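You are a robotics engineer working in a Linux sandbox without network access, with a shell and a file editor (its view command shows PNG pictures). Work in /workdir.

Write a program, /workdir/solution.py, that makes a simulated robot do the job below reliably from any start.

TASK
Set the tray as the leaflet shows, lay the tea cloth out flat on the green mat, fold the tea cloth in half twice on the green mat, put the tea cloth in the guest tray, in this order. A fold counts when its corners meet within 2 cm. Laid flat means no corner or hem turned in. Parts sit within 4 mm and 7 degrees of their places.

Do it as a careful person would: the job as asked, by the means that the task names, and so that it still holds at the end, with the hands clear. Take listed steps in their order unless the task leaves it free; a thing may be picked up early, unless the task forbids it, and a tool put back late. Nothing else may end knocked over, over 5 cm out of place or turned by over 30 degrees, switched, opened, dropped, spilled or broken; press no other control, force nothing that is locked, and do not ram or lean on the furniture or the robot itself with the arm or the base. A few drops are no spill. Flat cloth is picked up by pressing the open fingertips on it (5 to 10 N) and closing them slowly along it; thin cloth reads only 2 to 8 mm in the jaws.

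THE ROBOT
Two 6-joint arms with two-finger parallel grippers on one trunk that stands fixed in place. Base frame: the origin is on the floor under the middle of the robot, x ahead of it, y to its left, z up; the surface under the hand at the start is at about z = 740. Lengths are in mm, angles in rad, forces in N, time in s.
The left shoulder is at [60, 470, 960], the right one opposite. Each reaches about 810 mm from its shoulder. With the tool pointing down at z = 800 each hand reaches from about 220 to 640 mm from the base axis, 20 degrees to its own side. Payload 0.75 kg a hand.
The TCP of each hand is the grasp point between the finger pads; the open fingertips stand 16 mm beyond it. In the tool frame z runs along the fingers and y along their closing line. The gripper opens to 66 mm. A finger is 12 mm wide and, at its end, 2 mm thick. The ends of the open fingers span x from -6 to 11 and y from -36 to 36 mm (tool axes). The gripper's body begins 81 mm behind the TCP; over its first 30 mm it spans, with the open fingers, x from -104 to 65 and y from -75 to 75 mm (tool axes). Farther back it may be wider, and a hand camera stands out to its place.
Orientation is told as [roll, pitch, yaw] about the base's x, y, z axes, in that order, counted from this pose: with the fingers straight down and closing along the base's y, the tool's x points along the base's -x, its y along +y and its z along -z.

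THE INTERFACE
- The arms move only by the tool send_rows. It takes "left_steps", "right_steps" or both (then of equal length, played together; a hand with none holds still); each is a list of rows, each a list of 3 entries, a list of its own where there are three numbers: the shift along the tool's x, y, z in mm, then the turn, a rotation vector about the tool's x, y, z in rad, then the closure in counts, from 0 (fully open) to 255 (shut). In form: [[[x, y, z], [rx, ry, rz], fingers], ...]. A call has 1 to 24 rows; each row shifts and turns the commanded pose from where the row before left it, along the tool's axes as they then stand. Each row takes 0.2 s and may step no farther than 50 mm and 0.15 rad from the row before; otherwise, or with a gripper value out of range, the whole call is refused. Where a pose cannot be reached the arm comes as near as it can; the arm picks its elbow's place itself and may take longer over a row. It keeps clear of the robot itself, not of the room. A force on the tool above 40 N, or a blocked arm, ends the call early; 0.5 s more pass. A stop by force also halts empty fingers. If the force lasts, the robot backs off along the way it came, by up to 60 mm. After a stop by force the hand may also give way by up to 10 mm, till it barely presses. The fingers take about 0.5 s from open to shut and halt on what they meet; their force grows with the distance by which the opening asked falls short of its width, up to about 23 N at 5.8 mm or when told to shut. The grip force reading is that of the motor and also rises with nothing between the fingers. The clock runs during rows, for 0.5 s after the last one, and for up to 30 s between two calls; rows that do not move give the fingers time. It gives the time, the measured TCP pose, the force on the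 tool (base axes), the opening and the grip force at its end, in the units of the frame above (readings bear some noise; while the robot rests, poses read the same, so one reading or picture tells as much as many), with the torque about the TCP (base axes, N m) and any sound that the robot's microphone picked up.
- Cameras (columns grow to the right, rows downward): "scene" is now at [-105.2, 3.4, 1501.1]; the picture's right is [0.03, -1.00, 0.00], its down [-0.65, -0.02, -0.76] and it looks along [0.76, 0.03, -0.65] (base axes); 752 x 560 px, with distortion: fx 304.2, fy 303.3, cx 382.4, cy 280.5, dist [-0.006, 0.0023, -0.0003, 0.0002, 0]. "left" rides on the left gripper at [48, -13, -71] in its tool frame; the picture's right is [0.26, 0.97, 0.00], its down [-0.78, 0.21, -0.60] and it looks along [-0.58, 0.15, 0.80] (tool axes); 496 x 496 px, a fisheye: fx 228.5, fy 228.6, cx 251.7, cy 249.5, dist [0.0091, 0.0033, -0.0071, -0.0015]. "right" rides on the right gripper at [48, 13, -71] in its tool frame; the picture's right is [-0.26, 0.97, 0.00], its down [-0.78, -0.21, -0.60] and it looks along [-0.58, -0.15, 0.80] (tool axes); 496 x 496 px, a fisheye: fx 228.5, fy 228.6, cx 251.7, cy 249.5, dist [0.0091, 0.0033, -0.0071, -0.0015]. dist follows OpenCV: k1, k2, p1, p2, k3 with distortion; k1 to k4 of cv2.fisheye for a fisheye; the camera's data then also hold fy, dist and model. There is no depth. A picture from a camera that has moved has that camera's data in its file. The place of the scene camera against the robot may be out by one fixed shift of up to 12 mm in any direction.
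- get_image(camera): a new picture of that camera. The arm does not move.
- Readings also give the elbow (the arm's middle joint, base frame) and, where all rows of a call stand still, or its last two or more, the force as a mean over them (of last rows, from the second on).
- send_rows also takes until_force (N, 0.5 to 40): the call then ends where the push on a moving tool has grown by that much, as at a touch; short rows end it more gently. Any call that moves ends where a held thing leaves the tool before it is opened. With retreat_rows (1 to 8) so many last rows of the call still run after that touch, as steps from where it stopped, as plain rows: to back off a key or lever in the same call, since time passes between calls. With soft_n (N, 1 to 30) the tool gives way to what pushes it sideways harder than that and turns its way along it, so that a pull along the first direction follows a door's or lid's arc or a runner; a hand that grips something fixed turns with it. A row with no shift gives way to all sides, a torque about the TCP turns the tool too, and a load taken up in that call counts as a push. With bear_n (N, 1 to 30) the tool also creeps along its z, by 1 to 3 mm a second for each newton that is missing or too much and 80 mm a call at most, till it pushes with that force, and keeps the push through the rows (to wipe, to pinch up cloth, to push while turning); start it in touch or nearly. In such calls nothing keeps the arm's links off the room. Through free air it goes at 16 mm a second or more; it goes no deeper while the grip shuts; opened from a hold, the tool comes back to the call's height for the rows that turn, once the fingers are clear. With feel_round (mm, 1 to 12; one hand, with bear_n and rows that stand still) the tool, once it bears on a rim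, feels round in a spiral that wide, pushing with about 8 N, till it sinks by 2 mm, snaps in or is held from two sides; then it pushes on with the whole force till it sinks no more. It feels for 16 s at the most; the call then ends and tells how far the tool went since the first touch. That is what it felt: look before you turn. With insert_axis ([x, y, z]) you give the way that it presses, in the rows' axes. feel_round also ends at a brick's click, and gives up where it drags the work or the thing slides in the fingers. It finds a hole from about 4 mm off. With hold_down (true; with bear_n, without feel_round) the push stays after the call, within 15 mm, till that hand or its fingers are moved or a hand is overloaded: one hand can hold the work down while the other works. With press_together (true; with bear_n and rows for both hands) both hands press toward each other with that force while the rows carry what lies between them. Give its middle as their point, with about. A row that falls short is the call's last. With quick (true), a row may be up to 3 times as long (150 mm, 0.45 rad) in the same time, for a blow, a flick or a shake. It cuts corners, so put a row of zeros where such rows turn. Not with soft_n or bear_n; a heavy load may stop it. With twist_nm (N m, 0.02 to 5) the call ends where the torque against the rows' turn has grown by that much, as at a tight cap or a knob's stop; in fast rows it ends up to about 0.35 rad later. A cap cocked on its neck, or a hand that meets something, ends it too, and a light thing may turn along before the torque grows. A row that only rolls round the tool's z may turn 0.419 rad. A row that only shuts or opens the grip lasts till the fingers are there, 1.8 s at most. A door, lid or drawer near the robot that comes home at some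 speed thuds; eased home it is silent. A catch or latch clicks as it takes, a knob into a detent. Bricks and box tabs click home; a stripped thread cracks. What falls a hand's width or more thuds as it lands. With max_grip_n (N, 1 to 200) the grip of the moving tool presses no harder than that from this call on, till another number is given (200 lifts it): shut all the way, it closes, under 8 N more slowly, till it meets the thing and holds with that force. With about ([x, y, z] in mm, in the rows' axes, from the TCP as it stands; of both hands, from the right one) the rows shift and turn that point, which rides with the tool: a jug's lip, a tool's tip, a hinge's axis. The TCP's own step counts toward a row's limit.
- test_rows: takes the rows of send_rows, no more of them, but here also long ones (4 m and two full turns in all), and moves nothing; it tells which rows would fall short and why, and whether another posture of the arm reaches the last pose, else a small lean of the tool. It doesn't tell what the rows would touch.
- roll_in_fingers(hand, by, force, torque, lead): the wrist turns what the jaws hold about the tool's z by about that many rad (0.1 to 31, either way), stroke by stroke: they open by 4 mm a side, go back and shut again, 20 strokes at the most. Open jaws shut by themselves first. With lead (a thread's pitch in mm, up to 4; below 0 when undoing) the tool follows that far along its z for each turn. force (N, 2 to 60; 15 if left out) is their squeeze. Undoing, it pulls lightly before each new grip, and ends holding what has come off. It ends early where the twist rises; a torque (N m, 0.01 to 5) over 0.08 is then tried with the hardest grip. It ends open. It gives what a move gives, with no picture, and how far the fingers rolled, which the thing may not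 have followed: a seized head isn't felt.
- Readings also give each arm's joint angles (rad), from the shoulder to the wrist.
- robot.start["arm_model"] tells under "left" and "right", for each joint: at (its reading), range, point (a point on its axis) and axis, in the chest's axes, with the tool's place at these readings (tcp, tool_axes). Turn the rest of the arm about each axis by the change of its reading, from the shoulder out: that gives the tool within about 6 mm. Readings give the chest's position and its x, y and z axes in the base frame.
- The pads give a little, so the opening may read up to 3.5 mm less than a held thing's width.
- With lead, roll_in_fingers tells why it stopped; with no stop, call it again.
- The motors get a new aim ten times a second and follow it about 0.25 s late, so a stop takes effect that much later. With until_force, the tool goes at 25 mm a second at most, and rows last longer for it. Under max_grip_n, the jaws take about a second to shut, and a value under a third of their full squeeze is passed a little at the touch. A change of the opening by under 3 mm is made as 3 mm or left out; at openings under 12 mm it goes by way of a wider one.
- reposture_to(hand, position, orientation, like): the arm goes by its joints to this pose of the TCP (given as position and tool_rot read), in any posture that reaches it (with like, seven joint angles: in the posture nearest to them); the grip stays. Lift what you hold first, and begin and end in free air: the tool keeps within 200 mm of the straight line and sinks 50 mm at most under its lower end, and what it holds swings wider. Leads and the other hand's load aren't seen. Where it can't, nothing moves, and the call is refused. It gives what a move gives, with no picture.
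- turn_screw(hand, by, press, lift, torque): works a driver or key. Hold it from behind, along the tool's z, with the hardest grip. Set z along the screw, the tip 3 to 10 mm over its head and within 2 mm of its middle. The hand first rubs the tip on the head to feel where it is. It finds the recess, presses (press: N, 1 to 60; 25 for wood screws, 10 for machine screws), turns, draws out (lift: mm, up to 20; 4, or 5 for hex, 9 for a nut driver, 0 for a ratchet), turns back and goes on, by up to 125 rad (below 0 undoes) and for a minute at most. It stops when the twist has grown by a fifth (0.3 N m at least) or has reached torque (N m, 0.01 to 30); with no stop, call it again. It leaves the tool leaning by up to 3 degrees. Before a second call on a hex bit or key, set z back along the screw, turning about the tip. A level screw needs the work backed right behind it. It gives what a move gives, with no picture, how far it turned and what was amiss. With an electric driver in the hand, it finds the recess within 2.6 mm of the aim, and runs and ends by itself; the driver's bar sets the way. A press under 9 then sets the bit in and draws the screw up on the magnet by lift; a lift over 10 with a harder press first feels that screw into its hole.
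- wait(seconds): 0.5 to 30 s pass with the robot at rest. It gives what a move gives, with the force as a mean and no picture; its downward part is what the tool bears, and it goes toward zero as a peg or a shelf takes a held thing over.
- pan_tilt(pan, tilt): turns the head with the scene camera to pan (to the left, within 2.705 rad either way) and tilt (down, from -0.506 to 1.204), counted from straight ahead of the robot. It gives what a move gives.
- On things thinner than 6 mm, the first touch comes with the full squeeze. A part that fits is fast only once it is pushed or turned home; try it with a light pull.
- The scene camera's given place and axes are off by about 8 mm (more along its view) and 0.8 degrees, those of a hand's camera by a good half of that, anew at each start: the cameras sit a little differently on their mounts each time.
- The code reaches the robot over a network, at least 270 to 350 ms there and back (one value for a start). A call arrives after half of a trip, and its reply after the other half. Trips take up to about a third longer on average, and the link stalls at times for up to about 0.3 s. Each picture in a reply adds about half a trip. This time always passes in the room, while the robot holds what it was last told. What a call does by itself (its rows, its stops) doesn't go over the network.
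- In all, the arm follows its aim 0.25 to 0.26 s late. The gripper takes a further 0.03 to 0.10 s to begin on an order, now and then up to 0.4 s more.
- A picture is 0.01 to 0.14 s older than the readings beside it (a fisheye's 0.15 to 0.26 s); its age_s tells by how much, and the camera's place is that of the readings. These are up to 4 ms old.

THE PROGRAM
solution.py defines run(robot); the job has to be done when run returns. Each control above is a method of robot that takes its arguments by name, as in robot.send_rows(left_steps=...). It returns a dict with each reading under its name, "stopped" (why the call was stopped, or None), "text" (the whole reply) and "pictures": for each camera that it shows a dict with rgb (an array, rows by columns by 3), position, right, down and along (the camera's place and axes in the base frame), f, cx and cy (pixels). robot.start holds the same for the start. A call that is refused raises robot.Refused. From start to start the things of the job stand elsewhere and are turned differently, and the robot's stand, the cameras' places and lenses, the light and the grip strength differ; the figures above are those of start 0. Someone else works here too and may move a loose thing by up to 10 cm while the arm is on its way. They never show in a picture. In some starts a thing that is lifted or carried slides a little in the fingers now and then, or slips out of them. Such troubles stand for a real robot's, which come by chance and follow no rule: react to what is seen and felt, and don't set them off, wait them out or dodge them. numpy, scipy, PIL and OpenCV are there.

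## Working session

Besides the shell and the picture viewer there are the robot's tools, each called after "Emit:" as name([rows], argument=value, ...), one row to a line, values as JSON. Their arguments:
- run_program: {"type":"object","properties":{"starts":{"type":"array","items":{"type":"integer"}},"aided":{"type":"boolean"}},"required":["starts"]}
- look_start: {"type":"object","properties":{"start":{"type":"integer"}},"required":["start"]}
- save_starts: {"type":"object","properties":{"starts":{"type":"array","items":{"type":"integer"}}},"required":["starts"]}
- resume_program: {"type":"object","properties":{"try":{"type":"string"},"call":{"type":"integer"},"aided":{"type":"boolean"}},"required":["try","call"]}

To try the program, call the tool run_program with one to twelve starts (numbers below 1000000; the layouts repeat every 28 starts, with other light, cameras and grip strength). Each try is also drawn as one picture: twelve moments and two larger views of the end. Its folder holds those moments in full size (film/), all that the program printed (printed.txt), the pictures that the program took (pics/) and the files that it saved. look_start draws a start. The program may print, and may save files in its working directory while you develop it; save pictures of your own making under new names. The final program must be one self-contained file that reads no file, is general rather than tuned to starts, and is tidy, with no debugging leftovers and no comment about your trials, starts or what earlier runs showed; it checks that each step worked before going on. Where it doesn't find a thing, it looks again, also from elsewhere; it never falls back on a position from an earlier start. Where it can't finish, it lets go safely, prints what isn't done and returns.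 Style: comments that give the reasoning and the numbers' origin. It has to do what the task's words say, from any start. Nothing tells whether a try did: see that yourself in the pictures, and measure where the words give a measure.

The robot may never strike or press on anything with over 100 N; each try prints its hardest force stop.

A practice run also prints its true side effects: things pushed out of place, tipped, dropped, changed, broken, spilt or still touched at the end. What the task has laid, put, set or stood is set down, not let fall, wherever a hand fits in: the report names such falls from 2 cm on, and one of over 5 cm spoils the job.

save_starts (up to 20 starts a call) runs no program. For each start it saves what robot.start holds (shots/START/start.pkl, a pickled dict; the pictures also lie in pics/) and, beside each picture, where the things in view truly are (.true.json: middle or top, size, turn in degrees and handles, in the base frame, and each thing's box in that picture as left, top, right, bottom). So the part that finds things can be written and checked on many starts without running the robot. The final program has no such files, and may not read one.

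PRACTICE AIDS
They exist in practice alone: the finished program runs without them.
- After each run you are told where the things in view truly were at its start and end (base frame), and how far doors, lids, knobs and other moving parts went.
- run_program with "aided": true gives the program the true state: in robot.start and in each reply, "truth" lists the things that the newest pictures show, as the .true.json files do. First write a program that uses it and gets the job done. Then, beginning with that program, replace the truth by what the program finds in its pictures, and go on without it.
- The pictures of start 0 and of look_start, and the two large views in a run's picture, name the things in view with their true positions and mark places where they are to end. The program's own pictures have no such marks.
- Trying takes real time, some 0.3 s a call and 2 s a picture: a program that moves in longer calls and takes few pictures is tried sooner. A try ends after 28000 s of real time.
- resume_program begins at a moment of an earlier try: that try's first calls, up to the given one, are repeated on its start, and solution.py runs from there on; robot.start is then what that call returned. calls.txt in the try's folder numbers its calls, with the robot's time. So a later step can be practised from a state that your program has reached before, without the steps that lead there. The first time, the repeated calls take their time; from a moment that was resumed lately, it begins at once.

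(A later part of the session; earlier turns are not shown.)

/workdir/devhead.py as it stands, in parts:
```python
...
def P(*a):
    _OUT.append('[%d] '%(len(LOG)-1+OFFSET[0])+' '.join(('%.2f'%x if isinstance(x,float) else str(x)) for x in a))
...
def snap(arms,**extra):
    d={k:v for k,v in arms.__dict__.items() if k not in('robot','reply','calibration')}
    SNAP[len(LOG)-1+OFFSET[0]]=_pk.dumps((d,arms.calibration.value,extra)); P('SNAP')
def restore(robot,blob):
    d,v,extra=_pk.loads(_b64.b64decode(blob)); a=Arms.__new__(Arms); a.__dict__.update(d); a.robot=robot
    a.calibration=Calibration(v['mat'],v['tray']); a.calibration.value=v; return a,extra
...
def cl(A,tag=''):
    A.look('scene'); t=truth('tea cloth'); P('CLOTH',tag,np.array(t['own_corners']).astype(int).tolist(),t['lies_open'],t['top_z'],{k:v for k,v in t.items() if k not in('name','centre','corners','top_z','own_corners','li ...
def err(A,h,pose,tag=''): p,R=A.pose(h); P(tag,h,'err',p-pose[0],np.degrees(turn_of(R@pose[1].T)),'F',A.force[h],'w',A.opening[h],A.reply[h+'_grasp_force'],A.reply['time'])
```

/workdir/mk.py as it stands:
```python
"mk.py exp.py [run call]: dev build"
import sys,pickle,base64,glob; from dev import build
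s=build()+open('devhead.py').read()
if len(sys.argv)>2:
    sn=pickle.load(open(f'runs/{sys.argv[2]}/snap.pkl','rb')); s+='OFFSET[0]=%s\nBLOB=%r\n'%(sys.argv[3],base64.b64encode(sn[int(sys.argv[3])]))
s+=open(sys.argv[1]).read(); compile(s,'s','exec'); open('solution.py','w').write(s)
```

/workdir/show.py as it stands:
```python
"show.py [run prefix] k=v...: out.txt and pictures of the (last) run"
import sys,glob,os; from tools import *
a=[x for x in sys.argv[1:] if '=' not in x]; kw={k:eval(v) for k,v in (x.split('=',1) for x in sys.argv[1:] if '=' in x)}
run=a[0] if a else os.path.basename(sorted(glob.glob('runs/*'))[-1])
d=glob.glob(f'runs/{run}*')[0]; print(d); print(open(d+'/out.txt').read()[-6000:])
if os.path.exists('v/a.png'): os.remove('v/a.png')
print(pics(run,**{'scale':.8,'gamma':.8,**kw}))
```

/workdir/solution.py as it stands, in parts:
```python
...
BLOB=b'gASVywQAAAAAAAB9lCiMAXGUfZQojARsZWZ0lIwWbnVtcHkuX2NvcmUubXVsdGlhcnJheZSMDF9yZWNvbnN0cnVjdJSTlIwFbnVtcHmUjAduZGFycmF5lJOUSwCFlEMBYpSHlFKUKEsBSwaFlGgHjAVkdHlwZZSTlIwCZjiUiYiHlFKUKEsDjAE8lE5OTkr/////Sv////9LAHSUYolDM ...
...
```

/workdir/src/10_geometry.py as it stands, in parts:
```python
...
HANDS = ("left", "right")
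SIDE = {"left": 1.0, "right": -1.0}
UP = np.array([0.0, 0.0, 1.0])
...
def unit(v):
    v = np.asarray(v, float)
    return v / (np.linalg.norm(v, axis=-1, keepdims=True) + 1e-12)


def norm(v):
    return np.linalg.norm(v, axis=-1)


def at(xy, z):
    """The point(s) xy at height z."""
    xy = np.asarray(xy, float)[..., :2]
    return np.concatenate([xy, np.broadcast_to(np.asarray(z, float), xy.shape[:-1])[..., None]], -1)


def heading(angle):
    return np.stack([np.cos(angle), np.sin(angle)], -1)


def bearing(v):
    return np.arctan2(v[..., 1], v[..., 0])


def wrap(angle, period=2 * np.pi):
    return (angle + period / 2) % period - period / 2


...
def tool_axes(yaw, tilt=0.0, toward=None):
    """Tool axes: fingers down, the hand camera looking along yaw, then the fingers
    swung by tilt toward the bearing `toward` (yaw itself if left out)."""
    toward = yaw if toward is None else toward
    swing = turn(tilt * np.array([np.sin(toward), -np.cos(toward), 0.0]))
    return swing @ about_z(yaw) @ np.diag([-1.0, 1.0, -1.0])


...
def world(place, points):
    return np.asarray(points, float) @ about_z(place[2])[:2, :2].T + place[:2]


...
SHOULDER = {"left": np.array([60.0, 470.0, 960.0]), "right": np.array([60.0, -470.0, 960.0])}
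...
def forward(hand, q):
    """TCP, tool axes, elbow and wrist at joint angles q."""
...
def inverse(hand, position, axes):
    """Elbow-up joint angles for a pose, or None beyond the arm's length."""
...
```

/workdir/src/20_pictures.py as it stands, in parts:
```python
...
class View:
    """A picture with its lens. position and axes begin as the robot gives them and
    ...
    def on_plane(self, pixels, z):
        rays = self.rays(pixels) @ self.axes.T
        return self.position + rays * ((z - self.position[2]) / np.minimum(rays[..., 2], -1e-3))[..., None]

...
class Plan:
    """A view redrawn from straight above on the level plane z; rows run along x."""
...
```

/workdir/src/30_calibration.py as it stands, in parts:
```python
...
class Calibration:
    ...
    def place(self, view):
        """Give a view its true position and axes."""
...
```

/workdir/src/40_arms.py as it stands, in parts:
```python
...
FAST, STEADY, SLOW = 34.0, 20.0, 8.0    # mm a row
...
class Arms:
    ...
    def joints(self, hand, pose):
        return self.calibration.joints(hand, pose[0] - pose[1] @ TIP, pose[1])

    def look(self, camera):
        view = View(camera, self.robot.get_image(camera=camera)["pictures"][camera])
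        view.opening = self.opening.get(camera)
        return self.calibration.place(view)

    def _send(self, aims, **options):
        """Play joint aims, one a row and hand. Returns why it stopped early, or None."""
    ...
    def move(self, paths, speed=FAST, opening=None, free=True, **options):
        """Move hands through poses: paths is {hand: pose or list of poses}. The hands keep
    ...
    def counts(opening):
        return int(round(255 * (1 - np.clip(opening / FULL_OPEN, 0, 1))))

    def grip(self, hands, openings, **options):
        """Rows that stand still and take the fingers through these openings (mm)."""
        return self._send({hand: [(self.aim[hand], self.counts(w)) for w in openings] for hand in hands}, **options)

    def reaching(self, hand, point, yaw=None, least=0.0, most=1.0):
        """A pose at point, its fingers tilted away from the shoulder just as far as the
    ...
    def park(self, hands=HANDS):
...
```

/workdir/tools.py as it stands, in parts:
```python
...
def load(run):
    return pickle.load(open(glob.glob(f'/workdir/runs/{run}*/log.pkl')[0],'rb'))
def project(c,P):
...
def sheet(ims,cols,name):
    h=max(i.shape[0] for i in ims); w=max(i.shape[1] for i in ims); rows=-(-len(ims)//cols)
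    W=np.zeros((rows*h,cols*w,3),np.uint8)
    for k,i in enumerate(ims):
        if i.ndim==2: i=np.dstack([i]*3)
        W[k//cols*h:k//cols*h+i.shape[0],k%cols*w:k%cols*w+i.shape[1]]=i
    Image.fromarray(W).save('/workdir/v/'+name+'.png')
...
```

Emit:
resume_program(try="009_start14", call=100, aided=true)

```text
start 14: the program ran to its end; ended at 199 s after 11 calls; force stops 0; side effects: none; picture: runs/011_start14/film.png
truly, at the start (base frame, mm): drip bowl middle [545.0, 394.0, 755.0], turned 175.0 degrees; tea mug middle [604.0, 204.0, 777.0], turned -75.0 degrees; tea infuser middle [726.0, 281.0, 764.0], turned 142.0 degrees; mug lid middle [609.0, 306.0, 754.0], turned -152.0 degrees; tea cloth middle [392.0, 307.0, 760.0], its own corners [[312.0, 383.0, 750.0], [327.0, 214.0, 749.0], [462.0, 222.0, 745.0], [467.0, 399.0, 745.0]], 32% lying open; green mat top [465.0, -70.0, 740.0], turned -90.0 degrees; tray top [413.0, -400.0, 746.0], turned -90.0 degrees; bamboo basket middle [394.0, 307.0, 755.0], turned -87.0 degrees
truly, at the end (base frame, mm): drip bowl middle [545.0, 394.0, 755.0], turned 175.0 degrees; tea mug middle [604.0, 204.0, 777.0], turned -75.0 degrees; tea infuser middle [726.0, 281.0, 764.0], turned 142.0 degrees; mug lid middle [609.0, 306.0, 754.0], turned -152.0 degrees; tea cloth middle [388.0, 36.0, 752.0], its own corners [[434.0, -47.0, 742.0], [470.0, -66.0, 744.0], [433.0, -44.0, 752.0], [306.0, 162.0, 782.0]], 32% lying open; green mat top [465.0, -70.0, 740.0], turned -90.0 degrees; tray top [413.0, -400.0, 746.0], turned -90.0 degrees; guest tray middle [460.0, -400.0, 748.0], turned 180.0 degrees; bamboo basket middle [408.0, 310.0, 755.0], turned -90.0 degrees
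```

```bash
cd /workdir && python3 show.py scale=1.0 cols=4
```

```text
runs/011_start14
[102] CLOTH  [[542, -149, 903], [466, -60, 768], [521, -95, 901], [486, -77, 1171]] 0.16 1171.00 {}
[105] CLOTH  [[434, -47, 742], [470, -65, 744], [432, -44, 751], [325, 137, 784]] 0.31 784.00 {}
[111] CLOTH  [[434, -47, 742], [470, -66, 744], [433, -44, 752], [306, 162, 782]] 0.32 782.00 {}
[111] SNAP
[111] real 82.83

[2, 5, 9, 11]
```

View /workdir/v/a.png

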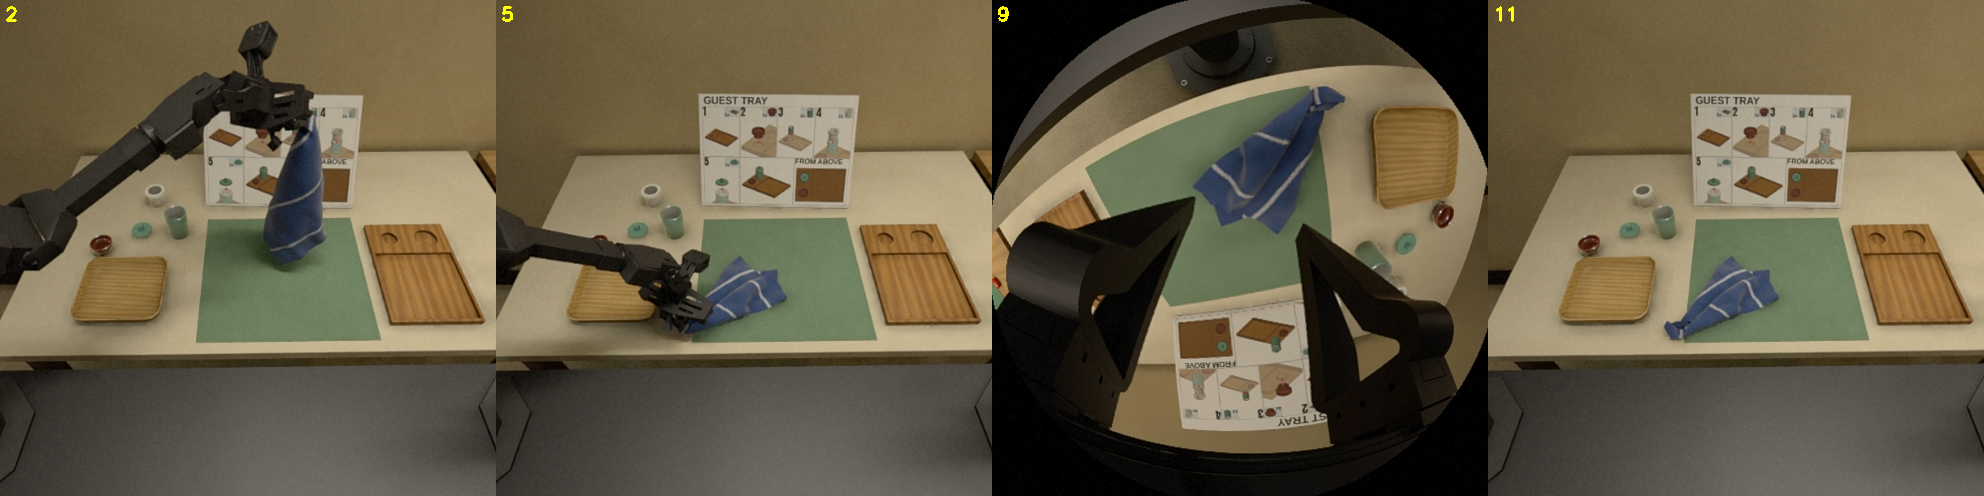

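```bash
cd /workdir && cat > exp/e6.py <<'E'
@harness
def run(robot):
    A,_=restore(robot,BLOB); h='left'
    C=cl(A); g=C.mean(0)
    for yaw,d,z in ((0,-20,890),(-1.2,-20,870),(1.2,-20,870),(-2.4,-20,870)):
        A.move({h:(at(g[:2]+heading(yaw)*(d+70),z),tool_axes(yaw))}); A.look(h)
    snap(A)
E
python3 mk.py exp/e6.py 006_start14 63
cat >> tools.py <<'E'
def views(run,S=None,call=None):
    "calibrated Views of a run: {index:View}, calibration"
    import dev
    S=S or dev.ns(); d=glob.glob(f'/workdir/runs/{run}*')[0]; sn=pickle.load(open(d+'/snap.pkl','rb'))
    v=pickle.loads(sn[call or max(sn)])[1]; c=S.Calibration(v['mat'],v['tray']); c.value=v; out={}; op={'left':66,'right':66}
    for i,(n,k,r) in enumerate(load(run)):
        for h in op: op[h]=r.get(h+'_grip_width',op[h])
        if n=='get_image':
            w=S.View(k['camera'],r['pictures'][k['camera']]); w.opening=op.get(k['camera']); w.truth={t['name']:t for t in r.get('truth') or []}; out[i]=c.place(w)
    return out,c,S
def up(im,g=.8): return (255*(np.clip(im,0,255)/255.)**g).astype(np.uint8)[::-1,::-1].copy()
E
```

```text
(no output)
```

Emit:
resume_program(try="006_start14", call=63, aided=true)

```text
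start 14: the program ran to its end; ended at 184 s after 21 calls; force stops 0; side effects: none; picture: runs/012_start14/film.png
truly, at the start (base frame, mm): drip bowl middle [545.0, 394.0, 755.0], turned 175.0 degrees; tea mug middle [604.0, 204.0, 777.0], turned -75.0 degrees; tea infuser middle [726.0, 281.0, 764.0], turned 142.0 degrees; mug lid middle [609.0, 306.0, 754.0], turned -152.0 degrees; tea cloth middle [392.0, 307.0, 760.0], its own corners [[312.0, 383.0, 750.0], [327.0, 214.0, 749.0], [462.0, 222.0, 745.0], [467.0, 399.0, 745.0]], 32% lying open; green mat top [465.0, -70.0, 740.0], turned -90.0 degrees; tray top [413.0, -400.0, 746.0], turned -90.0 degrees; bamboo basket middle [394.0, 307.0, 755.0], turned -87.0 degrees
truly, at the end (base frame, mm): tea mug middle [604.0, 204.0, 777.0], turned -75.0 degrees; tea infuser middle [726.0, 281.0, 764.0], turned 142.0 degrees; mug lid middle [609.0, 306.0, 754.0], turned -152.0 degrees; tea cloth middle [392.0, 307.0, 760.0], its own corners [[312.0, 383.0, 750.0], [327.0, 214.0, 749.0], [462.0, 222.0, 745.0], [467.0, 399.0, 745.0]], 32% lying open; green mat top [465.0, -70.0, 740.0], turned -90.0 degrees; tray top [413.0, -400.0, 746.0], turned -90.0 degrees; bamboo basket middle [394.0, 307.0, 755.0], turned -87.0 degrees; guest tray middle [460.0, -400.0, 748.0], turned 180.0 degrees
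```

```bash
cd /workdir && rm -f v/a.png; python3 - <<'E'
from tools import *
V,c,S=views('012')
t=V[1].truth; C=np.array(t['tea cloth']['own_corners']); C[:,:2]=S.world(c.value['mat'],C[:,:2]-t['green mat']['top'][:2])
ims=[]
for i,v in V.items():
    if v.name=='scene': continue
    p=S.Plan(v,C.mean(0),260,748,.4); im=up(p.image,.7)
    for q in C:
        w=v.on_plane(v.project(q),748); r,cc=(w[:2]-p.origin)/.4; cv2.circle(im,(int(649-cc),int(649-r)),4,(255,0,0),1)
    ims.append(im)
sheet(ims,2,'a')
E
```

```text
(no output)
```

View /workdir/v/a.png

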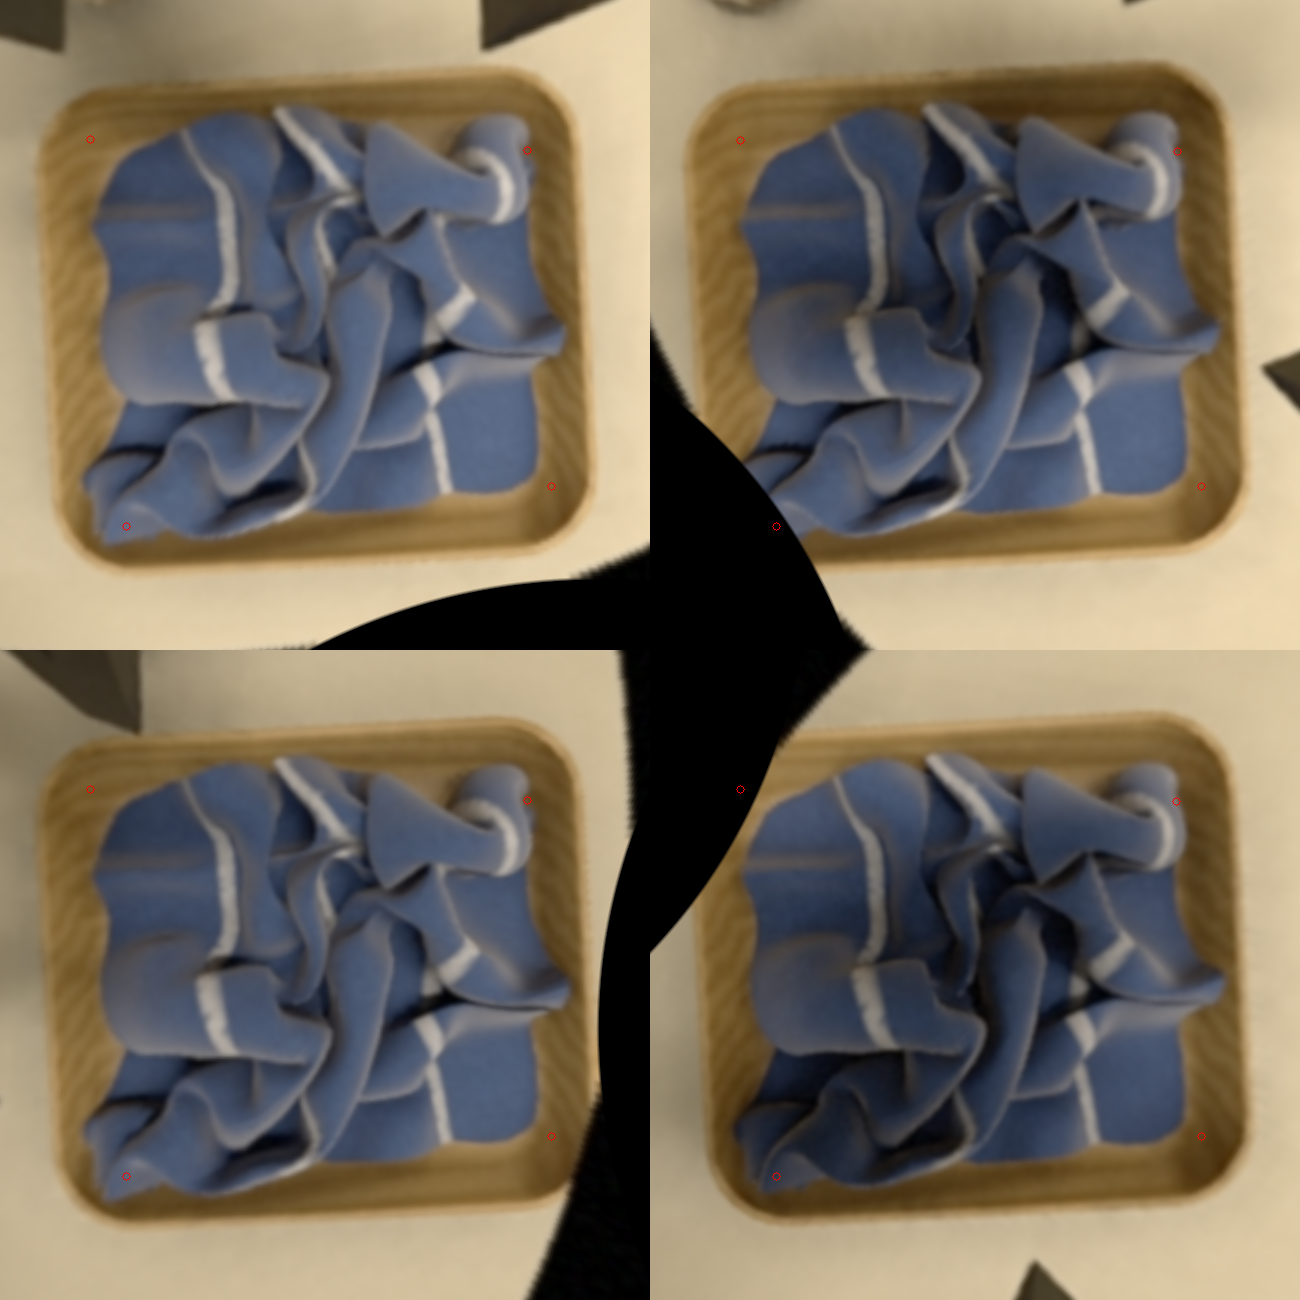

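```bash
cd /workdir && cat > exp/cl0.py <<'E'
def lean_pose(A,h,p,yaw,least=0.):
    "tilt about the closing line only"
    p=np.array(p,float); out=bearing(p-SHOULDER[h])
    if abs(wrap(yaw-out))>np.pi/2: yaw+=np.pi
    for tilt in np.arange(least,1.2,.04):
        pose=p,tool_axes(yaw,tilt); q=A.joints(h,pose)
        if q is not None and q[2]>.56: return pose
def rows(A,hands,ws):
    aims={}
    for h in hands:
        aims[h]=[(A.aim[h]+np.array([0,0,0,0,0,.002*(i%2)]),A.counts(w)) for i,w in enumerate(ws)]
    return A._send(aims)
def pinch(A,T,w=60,floor=740,F=7,n=12,look=True,up=25):
    "T: {hand:(xy,yaw)}"
    base={h:lean_pose(A,h,at(xy,floor),yaw) for h,(xy,yaw) in T.items()}
    ps=lambda h,dz:(base[h][0]+UP*dz,base[h][1])
    hi=lambda h,dz:ps(h,dz) if A.joints(h,ps(h,dz)) is not None else A.reaching(h,ps(h,dz)[0],bearing(-base[h][1][:,0]),most=1.3)
    A.move({h:[hi(h,110),ps(h,45)] for h in T},opening=w)
    dz={h:-1. for h in T}
    A.move({h:ps(h,dz[h]) for h in T},SLOW,free=False)
    for k in range(3):
        aims={}
        for h in T:
            f=A.force[h][2]; P(' press',h,A.pose(h)[0]-base[h][0],A.force[h])
            if abs(f-F)>2:
                p,R=forward(h,A.aim[h])[:2]; aims[h]=[(inverse(h,p+UP*np.clip((f-F)/2,-4,4),R),A.closure[h])]
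        if not aims: break
        A._send(aims)
    if look: [A.look(h) for h in T]
    rows(A,list(T),list(np.linspace(w,0,n+1)[1:])+[0,0,0])
    for h in T: err(A,h,ps(h,0),' shut')
    if look: [A.look(h) for h in T]
    A.move({h:ps(h,up) for h in T},SLOW)
    for h in T: err(A,h,ps(h,up),' up')
    return {h:A.opening[h]>.5 for h in T}
def R_(A,h,p,yaw=None): return A.reaching(h,np.array(p,float),yaw,most=1.4)
E
cat exp/cl0.py > exp/e7.py; cat >> exp/e7.py <<'E'
@harness
def run(robot):
    A,_=restore(robot,BLOB); h='left'; m=A.calibration.value['mat']
    C=cl(A); c=C[1]; d=unit((C.mean(0)-c)[:2])
    pinch(A,{h:(c[:2]+d*45,bearing(d))},floor=745,up=50); cl(A)
    p,R=A.pose(h); to=np.array([345,70.])
    A.move({h:[(at(to,790),R),(at(to,750),R)]},12); A.grip([h],[50]); A.move({h:(at(to,900),R)}); A.look(h); A.park([h]); C=cl(A); snap(A)
E
python3 mk.py exp/e7.py 006_start14 63
```

```text
(no output)
```

Emit:
resume_program(try="006_start14", call=63, aided=true)

```text
start 14: the program ran to its end; ended at 128 s after 14 calls; force stops 0; side effects: none; picture: runs/013_start14/film.png
truly, at the start (base frame, mm): drip bowl middle [545.0, 394.0, 755.0], turned 175.0 degrees; tea mug middle [604.0, 204.0, 777.0], turned -75.0 degrees; tea infuser middle [726.0, 281.0, 764.0], turned 142.0 degrees; mug lid middle [609.0, 306.0, 754.0], turned -152.0 degrees; tea cloth middle [392.0, 307.0, 760.0], its own corners [[312.0, 383.0, 750.0], [327.0, 214.0, 749.0], [462.0, 222.0, 745.0], [467.0, 399.0, 745.0]], 32% lying open; green mat top [465.0, -70.0, 740.0], turned -90.0 degrees; tray top [413.0, -400.0, 746.0], turned -90.0 degrees; bamboo basket middle [394.0, 307.0, 755.0], turned -87.0 degrees
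truly, at the end (base frame, mm): drip bowl middle [545.0, 394.0, 755.0], turned 175.0 degrees; tea mug middle [604.0, 204.0, 777.0], turned -75.0 degrees; tea infuser middle [726.0, 281.0, 764.0], turned 142.0 degrees; mug lid middle [609.0, 306.0, 754.0], turned -152.0 degrees; tea cloth middle [381.0, 195.0, 763.0], its own corners [[297.0, 294.0, 780.0], [315.0, 22.0, 741.0], [438.0, 226.0, 771.0], [419.0, 350.0, 745.0]], 42% lying open; green mat top [465.0, -70.0, 740.0], turned -90.0 degrees; tray top [413.0, -400.0, 746.0], turned -90.0 degrees; guest tray middle [460.0, -400.0, 748.0], turned 180.0 degrees; bamboo basket middle [393.0, 307.0, 755.0], turned -87.0 degrees
```

```bash
cd /workdir && python3 show.py scale=1.0 cols=3
```

```text
runs/013_start14
[64] CLOTH  [[312, 383, 750], [327, 214, 749], [462, 222, 745], [467, 399, 745]] 0.32 791.00 {}
[66]  press left [ 0.  -0.3  1.3] [-1.2 -0.4  7.1]
[68]  shut left err [ 0.6 -1.   1.3] [-0.2 -0.1 -0.2] F [-0.7  0.4  6.8] w 8.60 18.00 108.30
[70]  up left err [ 1.9 -1.7  3.8] [-0.5 -0.4 -0.3] F [ 1.1 -0.1 -1.8] w 2.90 2.40 111.70
[71] CLOTH  [[311, 383, 752], [321, 232, 825], [462, 222, 745], [467, 399, 745]] 0.32 828.00 {}
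[77] CLOTH  [[297, 294, 780], [315, 22, 741], [438, 226, 771], [419, 350, 745]] 0.42 801.00 {}
[77] SNAP
[77] real 90.85

[1, 4, 6, 8, 12, 14]
```

View /workdir/v/a.png

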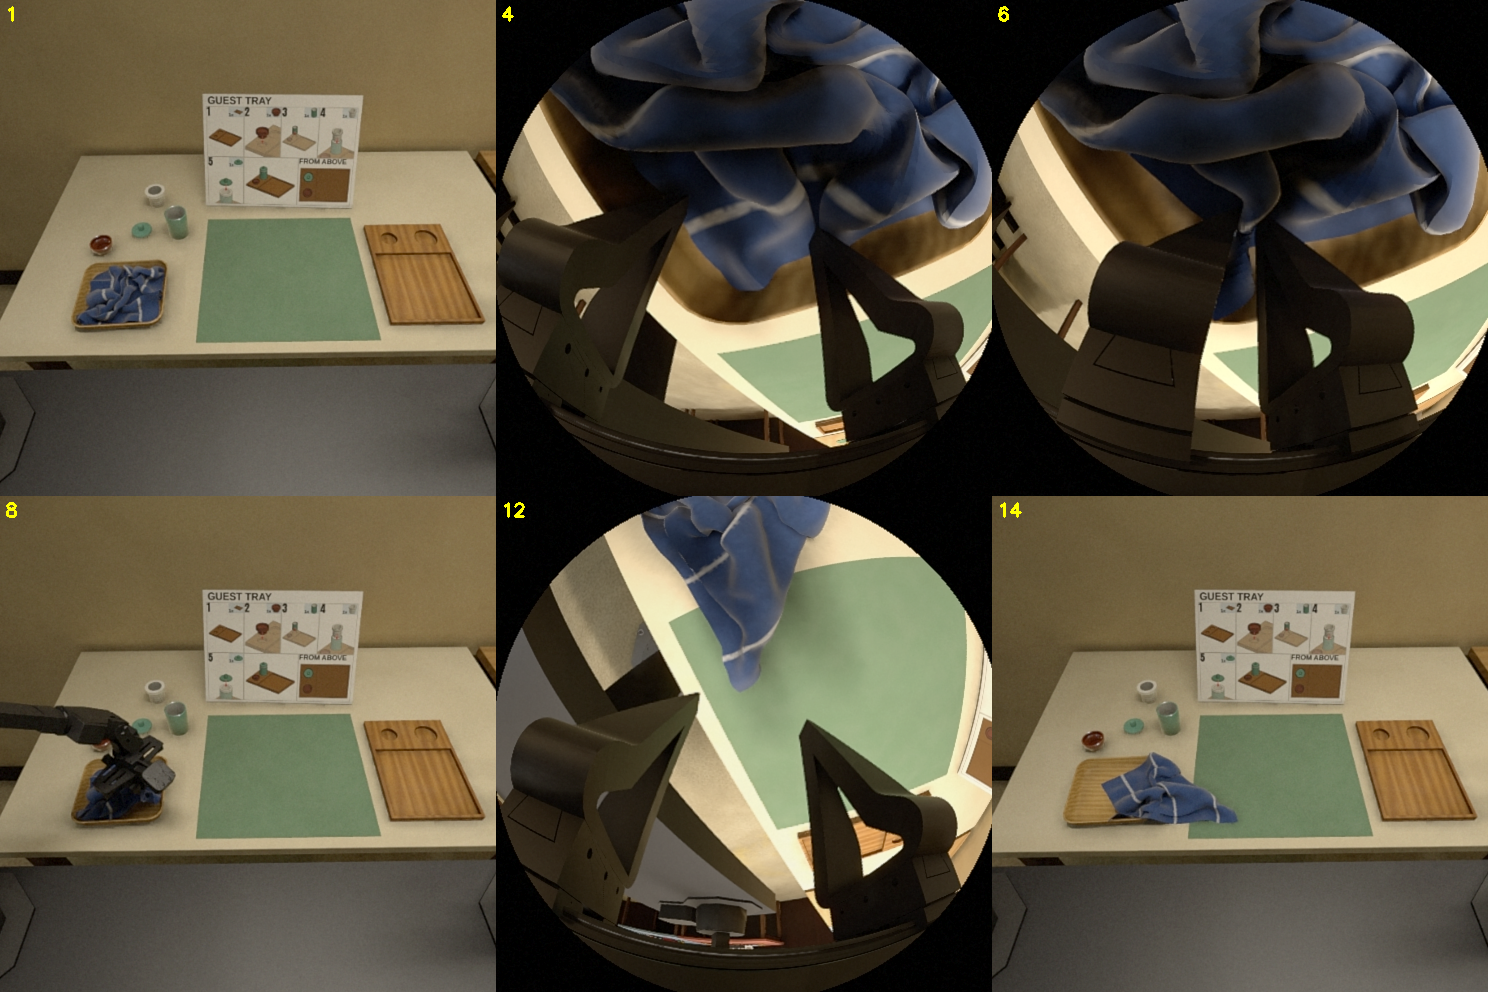

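```bash
cd /workdir && python3 - <<'E'
from tools import *
for i,(n,k,r) in enumerate(load('013')):
    if n=='send_rows': print(i,[x[2] for x in k['left_steps']],r['time'],r['left_grip_width'],r['left_grasp_force'],r['stopped'], [l for l in r['text'].split('\n') if ':' not in l[:30]])
V,c,S=views('013')
v=V[14]; p=S.Plan(v,(400,170),(300,460),750,.6); sheet([up(p.image)],1,'a')
E
```

```text
2 [23, 23, 23, 23, 23, 23, 23, 23, 23, 23, 23, 23, 23, 23, 23, 23, 23, 23, 23, 23, 23, 23, 23, 23] 101.0 60.0 0.1 None ["left joints allow a turn about the tool's z of: [1.396, -4.538]"]
3 [23, 23, 23, 23, 23, 23, 23, 23] 103.6 59.8 0.0 None ["left joints allow a turn about the tool's z of: [1.396, -4.538]"]
5 [42, 62, 81, 100, 120, 139, 158, 178, 197, 216, 236, 255, 255, 255, 255] 108.3 8.6 18.0 None ["left joints allow a turn about the tool's z of: [1.396, -4.538]"]
7 [255, 255, 255, 255, 255, 255, 255, 255, 255] 111.7 2.9 2.4 None ["left joints allow a turn about the tool's z of: [1.396, -4.538]"]
9 [255, 255, 255, 255, 255, 255, 255, 255, 255, 255, 255, 255, 255, 255, 255, 255, 255, 255, 255, 255, 255] 117.3 2.9 3.2 None ["left joints allow a turn about the tool's z of: [1.745, -4.189]"]
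10 [62] 118.6 49.9 0.1 None ["left joints allow a turn about the tool's z of: [1.745, -4.189]"]
11 [62, 62, 62, 62, 62, 62, 62] 120.9 49.9 0.1 None ["left joints allow a turn about the tool's z of: [1.745, -4.189]"]
13 [62, 62, 62, 62, 62, 62, 62, 62, 62, 62, 62, 62, 62, 62, 62, 62, 62, 62, 62, 62, 62, 62] 126.7 49.9 0.1 None ["left joints allow a turn about the tool's z of: [2.443, -3.665]"]
```

View /workdir/v/a.png

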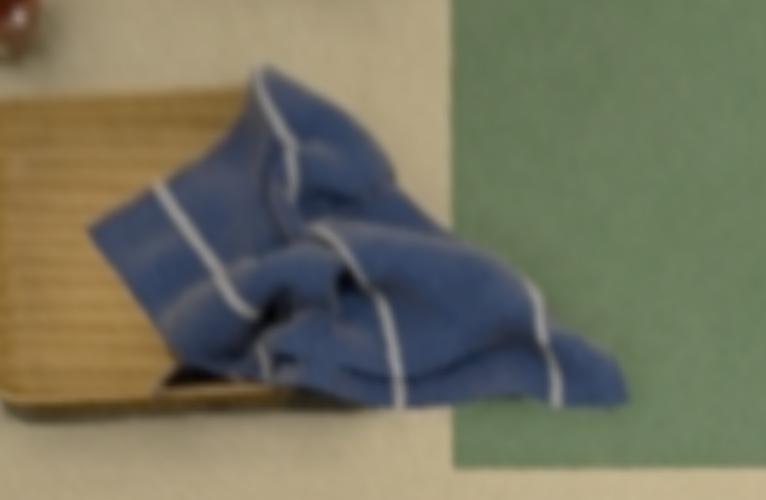

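```bash
cd /workdir && python3 - <<'E'
s=open('exp/cl0.py').read()
s=s.replace("rows(A,list(T),list(np.linspace(w,0,n+1)[1:])+[0,0,0])","rows(A,list(T),list(np.linspace(w,14,n+1)[1:])); A.grip(list(T),[0,0])").replace("n=12","n=8")
open('exp/cl0.py','w').write(s)
E
cat exp/cl0.py > exp/e8.py; cat >> exp/e8.py <<'E'
@harness
def run(robot):
    A,_=restore(robot,BLOB); h='right'; m=A.calibration.value['mat']
    C=cl(A); c=C[1]; d=unit((C.mean(0)-c)[:2])
    pinch(A,{h:(c[:2]+d*35,bearing(d))},up=15); cl(A)
    p,R=A.pose(h); to=np.array([400,-225.])
    A.move({h:[(at(to,752),R)]},12); cl(A); A.grip([h],[50]); A.move({h:(at(to,900),R)}); A.look(h); A.move({h:R_(A,h,[400,-120,1000],1.2)}); A.look(h); A.park([h]); C=cl(A); snap(A)
E
python3 mk.py exp/e8.py 013_start14 77
```

```text
(no output)
```

Emit:
resume_program(try="013_start14", call=77, aided=true)

```text
start 14: the program ran to its end; ended at 167 s after 21 calls; force stops 0; side effects: none; picture: runs/014_start14/film.png
truly, at the start (base frame, mm): drip bowl middle [545.0, 394.0, 755.0], turned 175.0 degrees; tea mug middle [604.0, 204.0, 777.0], turned -75.0 degrees; tea infuser middle [726.0, 281.0, 764.0], turned 142.0 degrees; mug lid middle [609.0, 306.0, 754.0], turned -152.0 degrees; tea cloth middle [392.0, 307.0, 760.0], its own corners [[312.0, 383.0, 750.0], [327.0, 214.0, 749.0], [462.0, 222.0, 745.0], [467.0, 399.0, 745.0]], 32% lying open; green mat top [465.0, -70.0, 740.0], turned -90.0 degrees; tray top [413.0, -400.0, 746.0], turned -90.0 degrees; bamboo basket middle [394.0, 307.0, 755.0], turned -87.0 degrees
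truly, at the end (base frame, mm): drip bowl middle [545.0, 394.0, 755.0], turned 175.0 degrees; tea mug middle [604.0, 204.0, 777.0], turned -75.0 degrees; tea infuser middle [726.0, 281.0, 764.0], turned 142.0 degrees; mug lid middle [609.0, 306.0, 754.0], turned -152.0 degrees; tea cloth middle [390.0, -58.0, 751.0], its own corners [[256.0, -12.0, 741.0], [410.0, -258.0, 741.0], [407.0, -5.0, 742.0], [354.0, 115.0, 743.0]], 49% lying open; green mat top [465.0, -70.0, 740.0], turned -90.0 degrees; tray top [413.0, -400.0, 746.0], turned -90.0 degrees; guest tray middle [460.0, -400.0, 748.0], turned 180.0 degrees; bamboo basket middle [393.0, 307.0, 755.0], turned -87.0 degrees
```

```bash
cd /workdir && python3 show.py scale=.8 cols=4 first=2
```

```text
runs/014_start14
[78] CLOTH  [[297, 294, 780], [315, 22, 741], [438, 226, 771], [419, 350, 745]] 0.42 801.00 {}
[81]  press right [ 0.3  0.1 -0.3] [-3.  -6.2  2.8]
[82]  press right [ 0.4  0.2 -0.4] [-1.3 -3.   5.8]
[85]  shut right err [-2.4  1.9 -0.3] [ 0.2  0.  -0.1] F [-3.3 -4.8  4.5] w 2.20 26.00 143.60
[87]  up right err [-0.6 -3.4 -5.5] [-1.   0.2  0.1] F [ 0.3 -0.1 -1.8] w 2.20 25.70 145.80
[88] CLOTH  [[297, 294, 781], [317, 24, 753], [439, 219, 774], [420, 349, 745]] 0.40 801.00 {}
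[91] CLOTH  [[256, -12, 741], [393, -253, 756], [407, -5, 741], [355, 115, 743]] 0.46 787.00 {}
[98] CLOTH  [[256, -12, 741], [410, -258, 741], [407, -5, 742], [354, 115, 743]] 0.49 780.00 {}
[98] SNAP
[98] real 107.79

[6, 9, 11, 14, 17, 19, 21]
```

View /workdir/v/a.png

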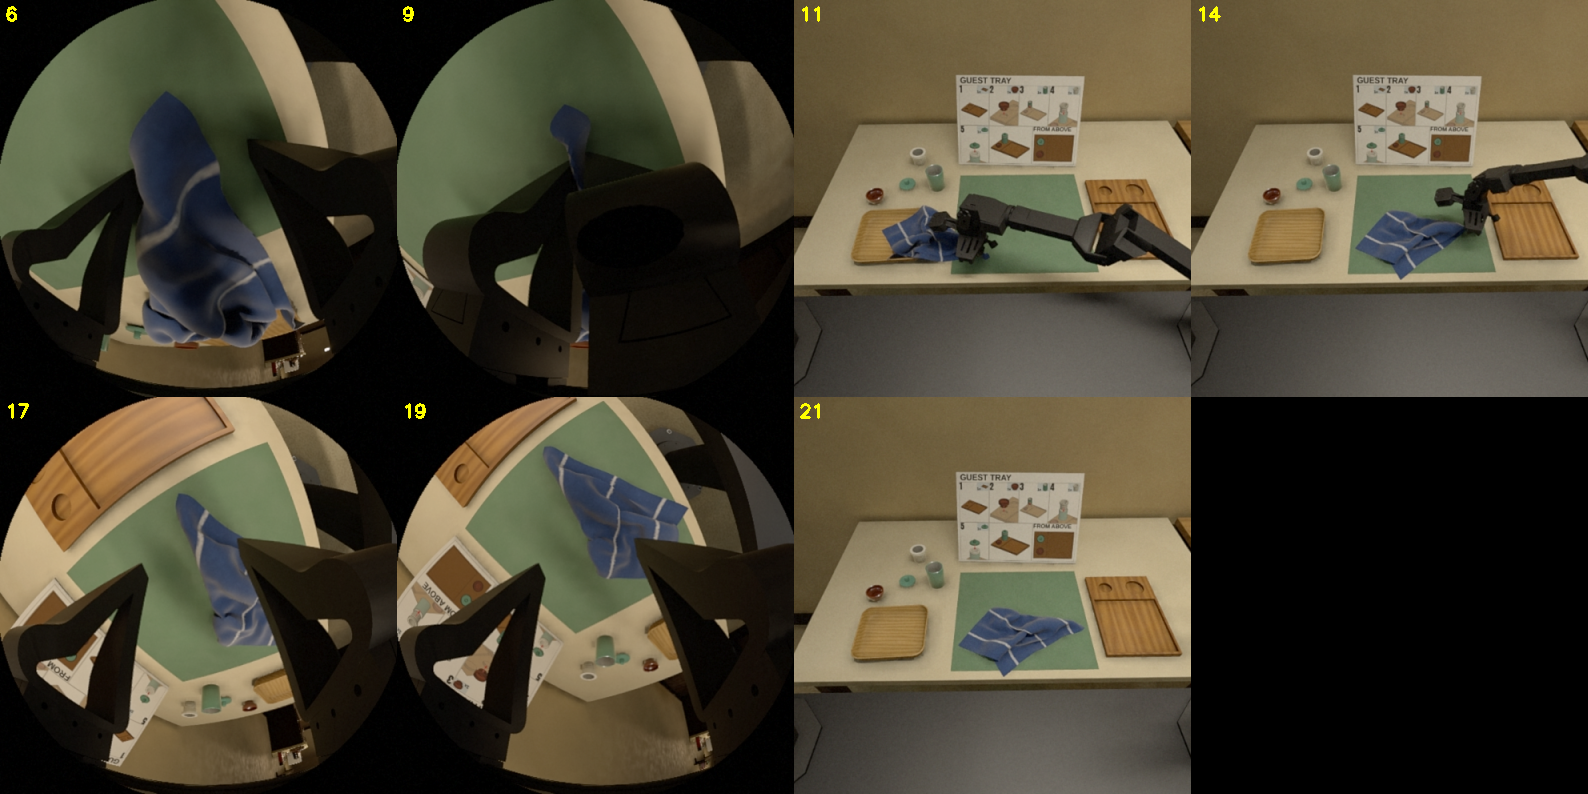

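```bash
cd /workdir && cat exp/cl0.py > exp/e9.py; cat >> exp/e9.py <<'E'
@harness
def run(robot):
    A,_=restore(robot,BLOB); m=A.calibration.value['mat']
    C=cl(A)[:,:2]; a,b=C[0],C[1]
    da=unit(unit(b-a)+unit(C[3]-a)); db=unit(C[3]-b)
    print(pinch(A,{'left':(a+da*35,bearing(da)),'right':(b+db*35,bearing(db))},up=30)); cl(A)
    pl,pr=A.pose('left'),A.pose('right'); span=norm(pl[0]-pr[0]); rot=wrap(np.pi/2-bearing(pl[0]-pr[0])); P('span',span,rot)
    yaw={h:bearing(-A.pose(h)[1][:,0])+rot for h in HANDS}; P(yaw)
    def two(x,z,s=span): return {h:R_(A,h,[x,m[1]+SIDE[h]*s/2,z],yaw[h]) for h in HANDS}
    def path(*ps): ps=[two(*p) for p in ps]; return {h:[p[h] for p in ps] for h in HANDS}
    A.move(path((330,880),(300,1060)),STEADY); cl(A); snap(A,yaw=yaw,span=span); P(A.force,A.opening)
    A.move(path((225,1050),(225,900)),STEADY); cl(A); P(A.force,A.opening)
    A.move(path((300,830),(420,790)),14); cl(A)
    A.move(path((540,765),(575,750)),14); cl(A); P(A.force,A.opening)
    A.grip(HANDS,[40]); A.move({h:(A.pose(h)[0]-A.pose(h)[1][:,2]*80,A.pose(h)[1]) for h in HANDS},STEADY); A.park(); cl(A); snap(A)
E
python3 mk.py exp/e9.py 014_start14 98
```

```text
(no output)
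```

Emit:
resume_program(try="014_start14", call=98, aided=true)

```text
start 14: the program ran to its end; ended at 221 s after 25 calls; force stops 0; side effects: none; picture: runs/015_start14/film.png
truly, at the start (base frame, mm): drip bowl middle [545.0, 394.0, 755.0], turned 175.0 degrees; tea mug middle [604.0, 204.0, 777.0], turned -75.0 degrees; tea infuser middle [726.0, 281.0, 764.0], turned 142.0 degrees; mug lid middle [609.0, 306.0, 754.0], turned -152.0 degrees; tea cloth middle [392.0, 307.0, 760.0], its own corners [[312.0, 383.0, 750.0], [327.0, 214.0, 749.0], [462.0, 222.0, 745.0], [467.0, 399.0, 745.0]], 32% lying open; green mat top [465.0, -70.0, 740.0], turned -90.0 degrees; tray top [413.0, -400.0, 746.0], turned -90.0 degrees; bamboo basket middle [394.0, 307.0, 755.0], turned -87.0 degrees
truly, at the end (base frame, mm): drip bowl middle [545.0, 394.0, 755.0], turned 175.0 degrees; tea mug middle [604.0, 204.0, 777.0], turned -75.0 degrees; tea infuser middle [726.0, 281.0, 764.0], turned 142.0 degrees; mug lid middle [609.0, 306.0, 754.0], turned -152.0 degrees; tea cloth middle [513.0, -57.0, 743.0], its own corners [[549.0, 72.0, 754.0], [556.0, -197.0, 760.0], [372.0, -198.0, 745.0], [392.0, 103.0, 741.0]], 81% lying open; green mat top [465.0, -70.0, 740.0], turned -90.0 degrees; tray top [413.0, -400.0, 746.0], turned -90.0 degrees; guest tray middle [460.0, -400.0, 748.0], turned 180.0 degrees; bamboo basket middle [393.0, 307.0, 755.0], turned -87.0 degrees
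{'left': True, 'right': True}
```

```bash
cd /workdir && python3 show.py scale=.8 cols=4 first=2
```

```text
runs/015_start14
[99] CLOTH  [[256, -12, 741], [410, -258, 741], [407, -5, 742], [354, 115, 743]] 0.49 780.00 {}
[101]  press left [1.9 3.2 1.4] [-1.7  2.6  5.9]
[101]  press right [-0.1 -1.1 -0.1] [-2.2 -2.2 14. ]
[102]  press left [1.9 3.1 1.4] [-1.5  2.6  7. ]
[102]  press right [-0.3 -1.2 -0.1] [-0.1  0.3 10.9]
[103]  press left [2.  3.  1.4] [-0.1  2.3  8.6]
[103]  press right [-0.4 -1.2 -0.1] [-0.1  0.2  6.1]
[107]  shut left err [ 1.4 -0.2  1. ] [-0.2 -0.3 -0.3] F [-1.1  0.9  5.9] w 3.60 2.20 188.40
[107]  shut right err [-2.  -1.7  0.1] [ 0.1  0.5 -0.7] F [-0.4  0.6  0.6] w 2.00 25.60 188.40
[110]  up left err [ 0.7  1.3 -2.6] [ 0.4 -0.4  0.1] F [ 0.2 -1.7 -1.4] w 2.50 25.70 191.70
[110]  up right err [1.7 2.2 1.5] [ 0.4 -0.3 -0.4] F [ 1.9  2.5 -2.9] w 2.00 26.30 191.70
[111] CLOTH  [[264, -11, 784], [412, -243, 783], [406, -7, 741], [355, 115, 743]] 0.43 810.00 {}
[111] span 238.29 -0.51
[111] {'left': np.float64(-0.5505687065068268), 'right': np.float64(1.2096361666454345)}
[113] CLOTH  [[278, 62, 1075], [288, -210, 1067], [270, -186, 850], [359, 70, 834]] 0.16 1091.00 {}
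[113] SNAP
[113] {'left': array([-2.7,  3.7, -2.3]), 'right': array([-0.2,  0.9, -2.5])} {'left': 2.5, 'right': 2.0}
[115] CLOTH  [[204, 64, 916], [213, -209, 908], [206, -207, 690], [260, 76, 681]] 0.11 932.00 {}
[115] {'left': array([ 0. , -1.8,  1.6]), 'right': array([-0.5,  1.2,  1.5])} {'left': 2.4, 'right': 2.0}
[117] CLOTH  [[399, 65, 807], [411, -207, 800], [231, -201, 740], [250, 99, 741]] 0.71 825.00 {}
[119] CLOTH  [[551, 65, 752], [564, -209, 763], [372, -198, 745], [392, 103, 741]] 0.75 788.00 {}
[119] {'left': array([ 1.3, -2.1,  0.9]), 'right': array([-5.2, -2.3,  1.1])} {'left': 2.4, 'right': 2.0}
[123] CLOTH  [[549, 72, 754], [556, -197, 760], [372, -198, 745], [392, 103, 741]] 0.81 769.00 {}
[123] SNAP
[123] real 256.47

[6, 7, 10, 11, 13, 15, 17, 19, 21, 25]
```

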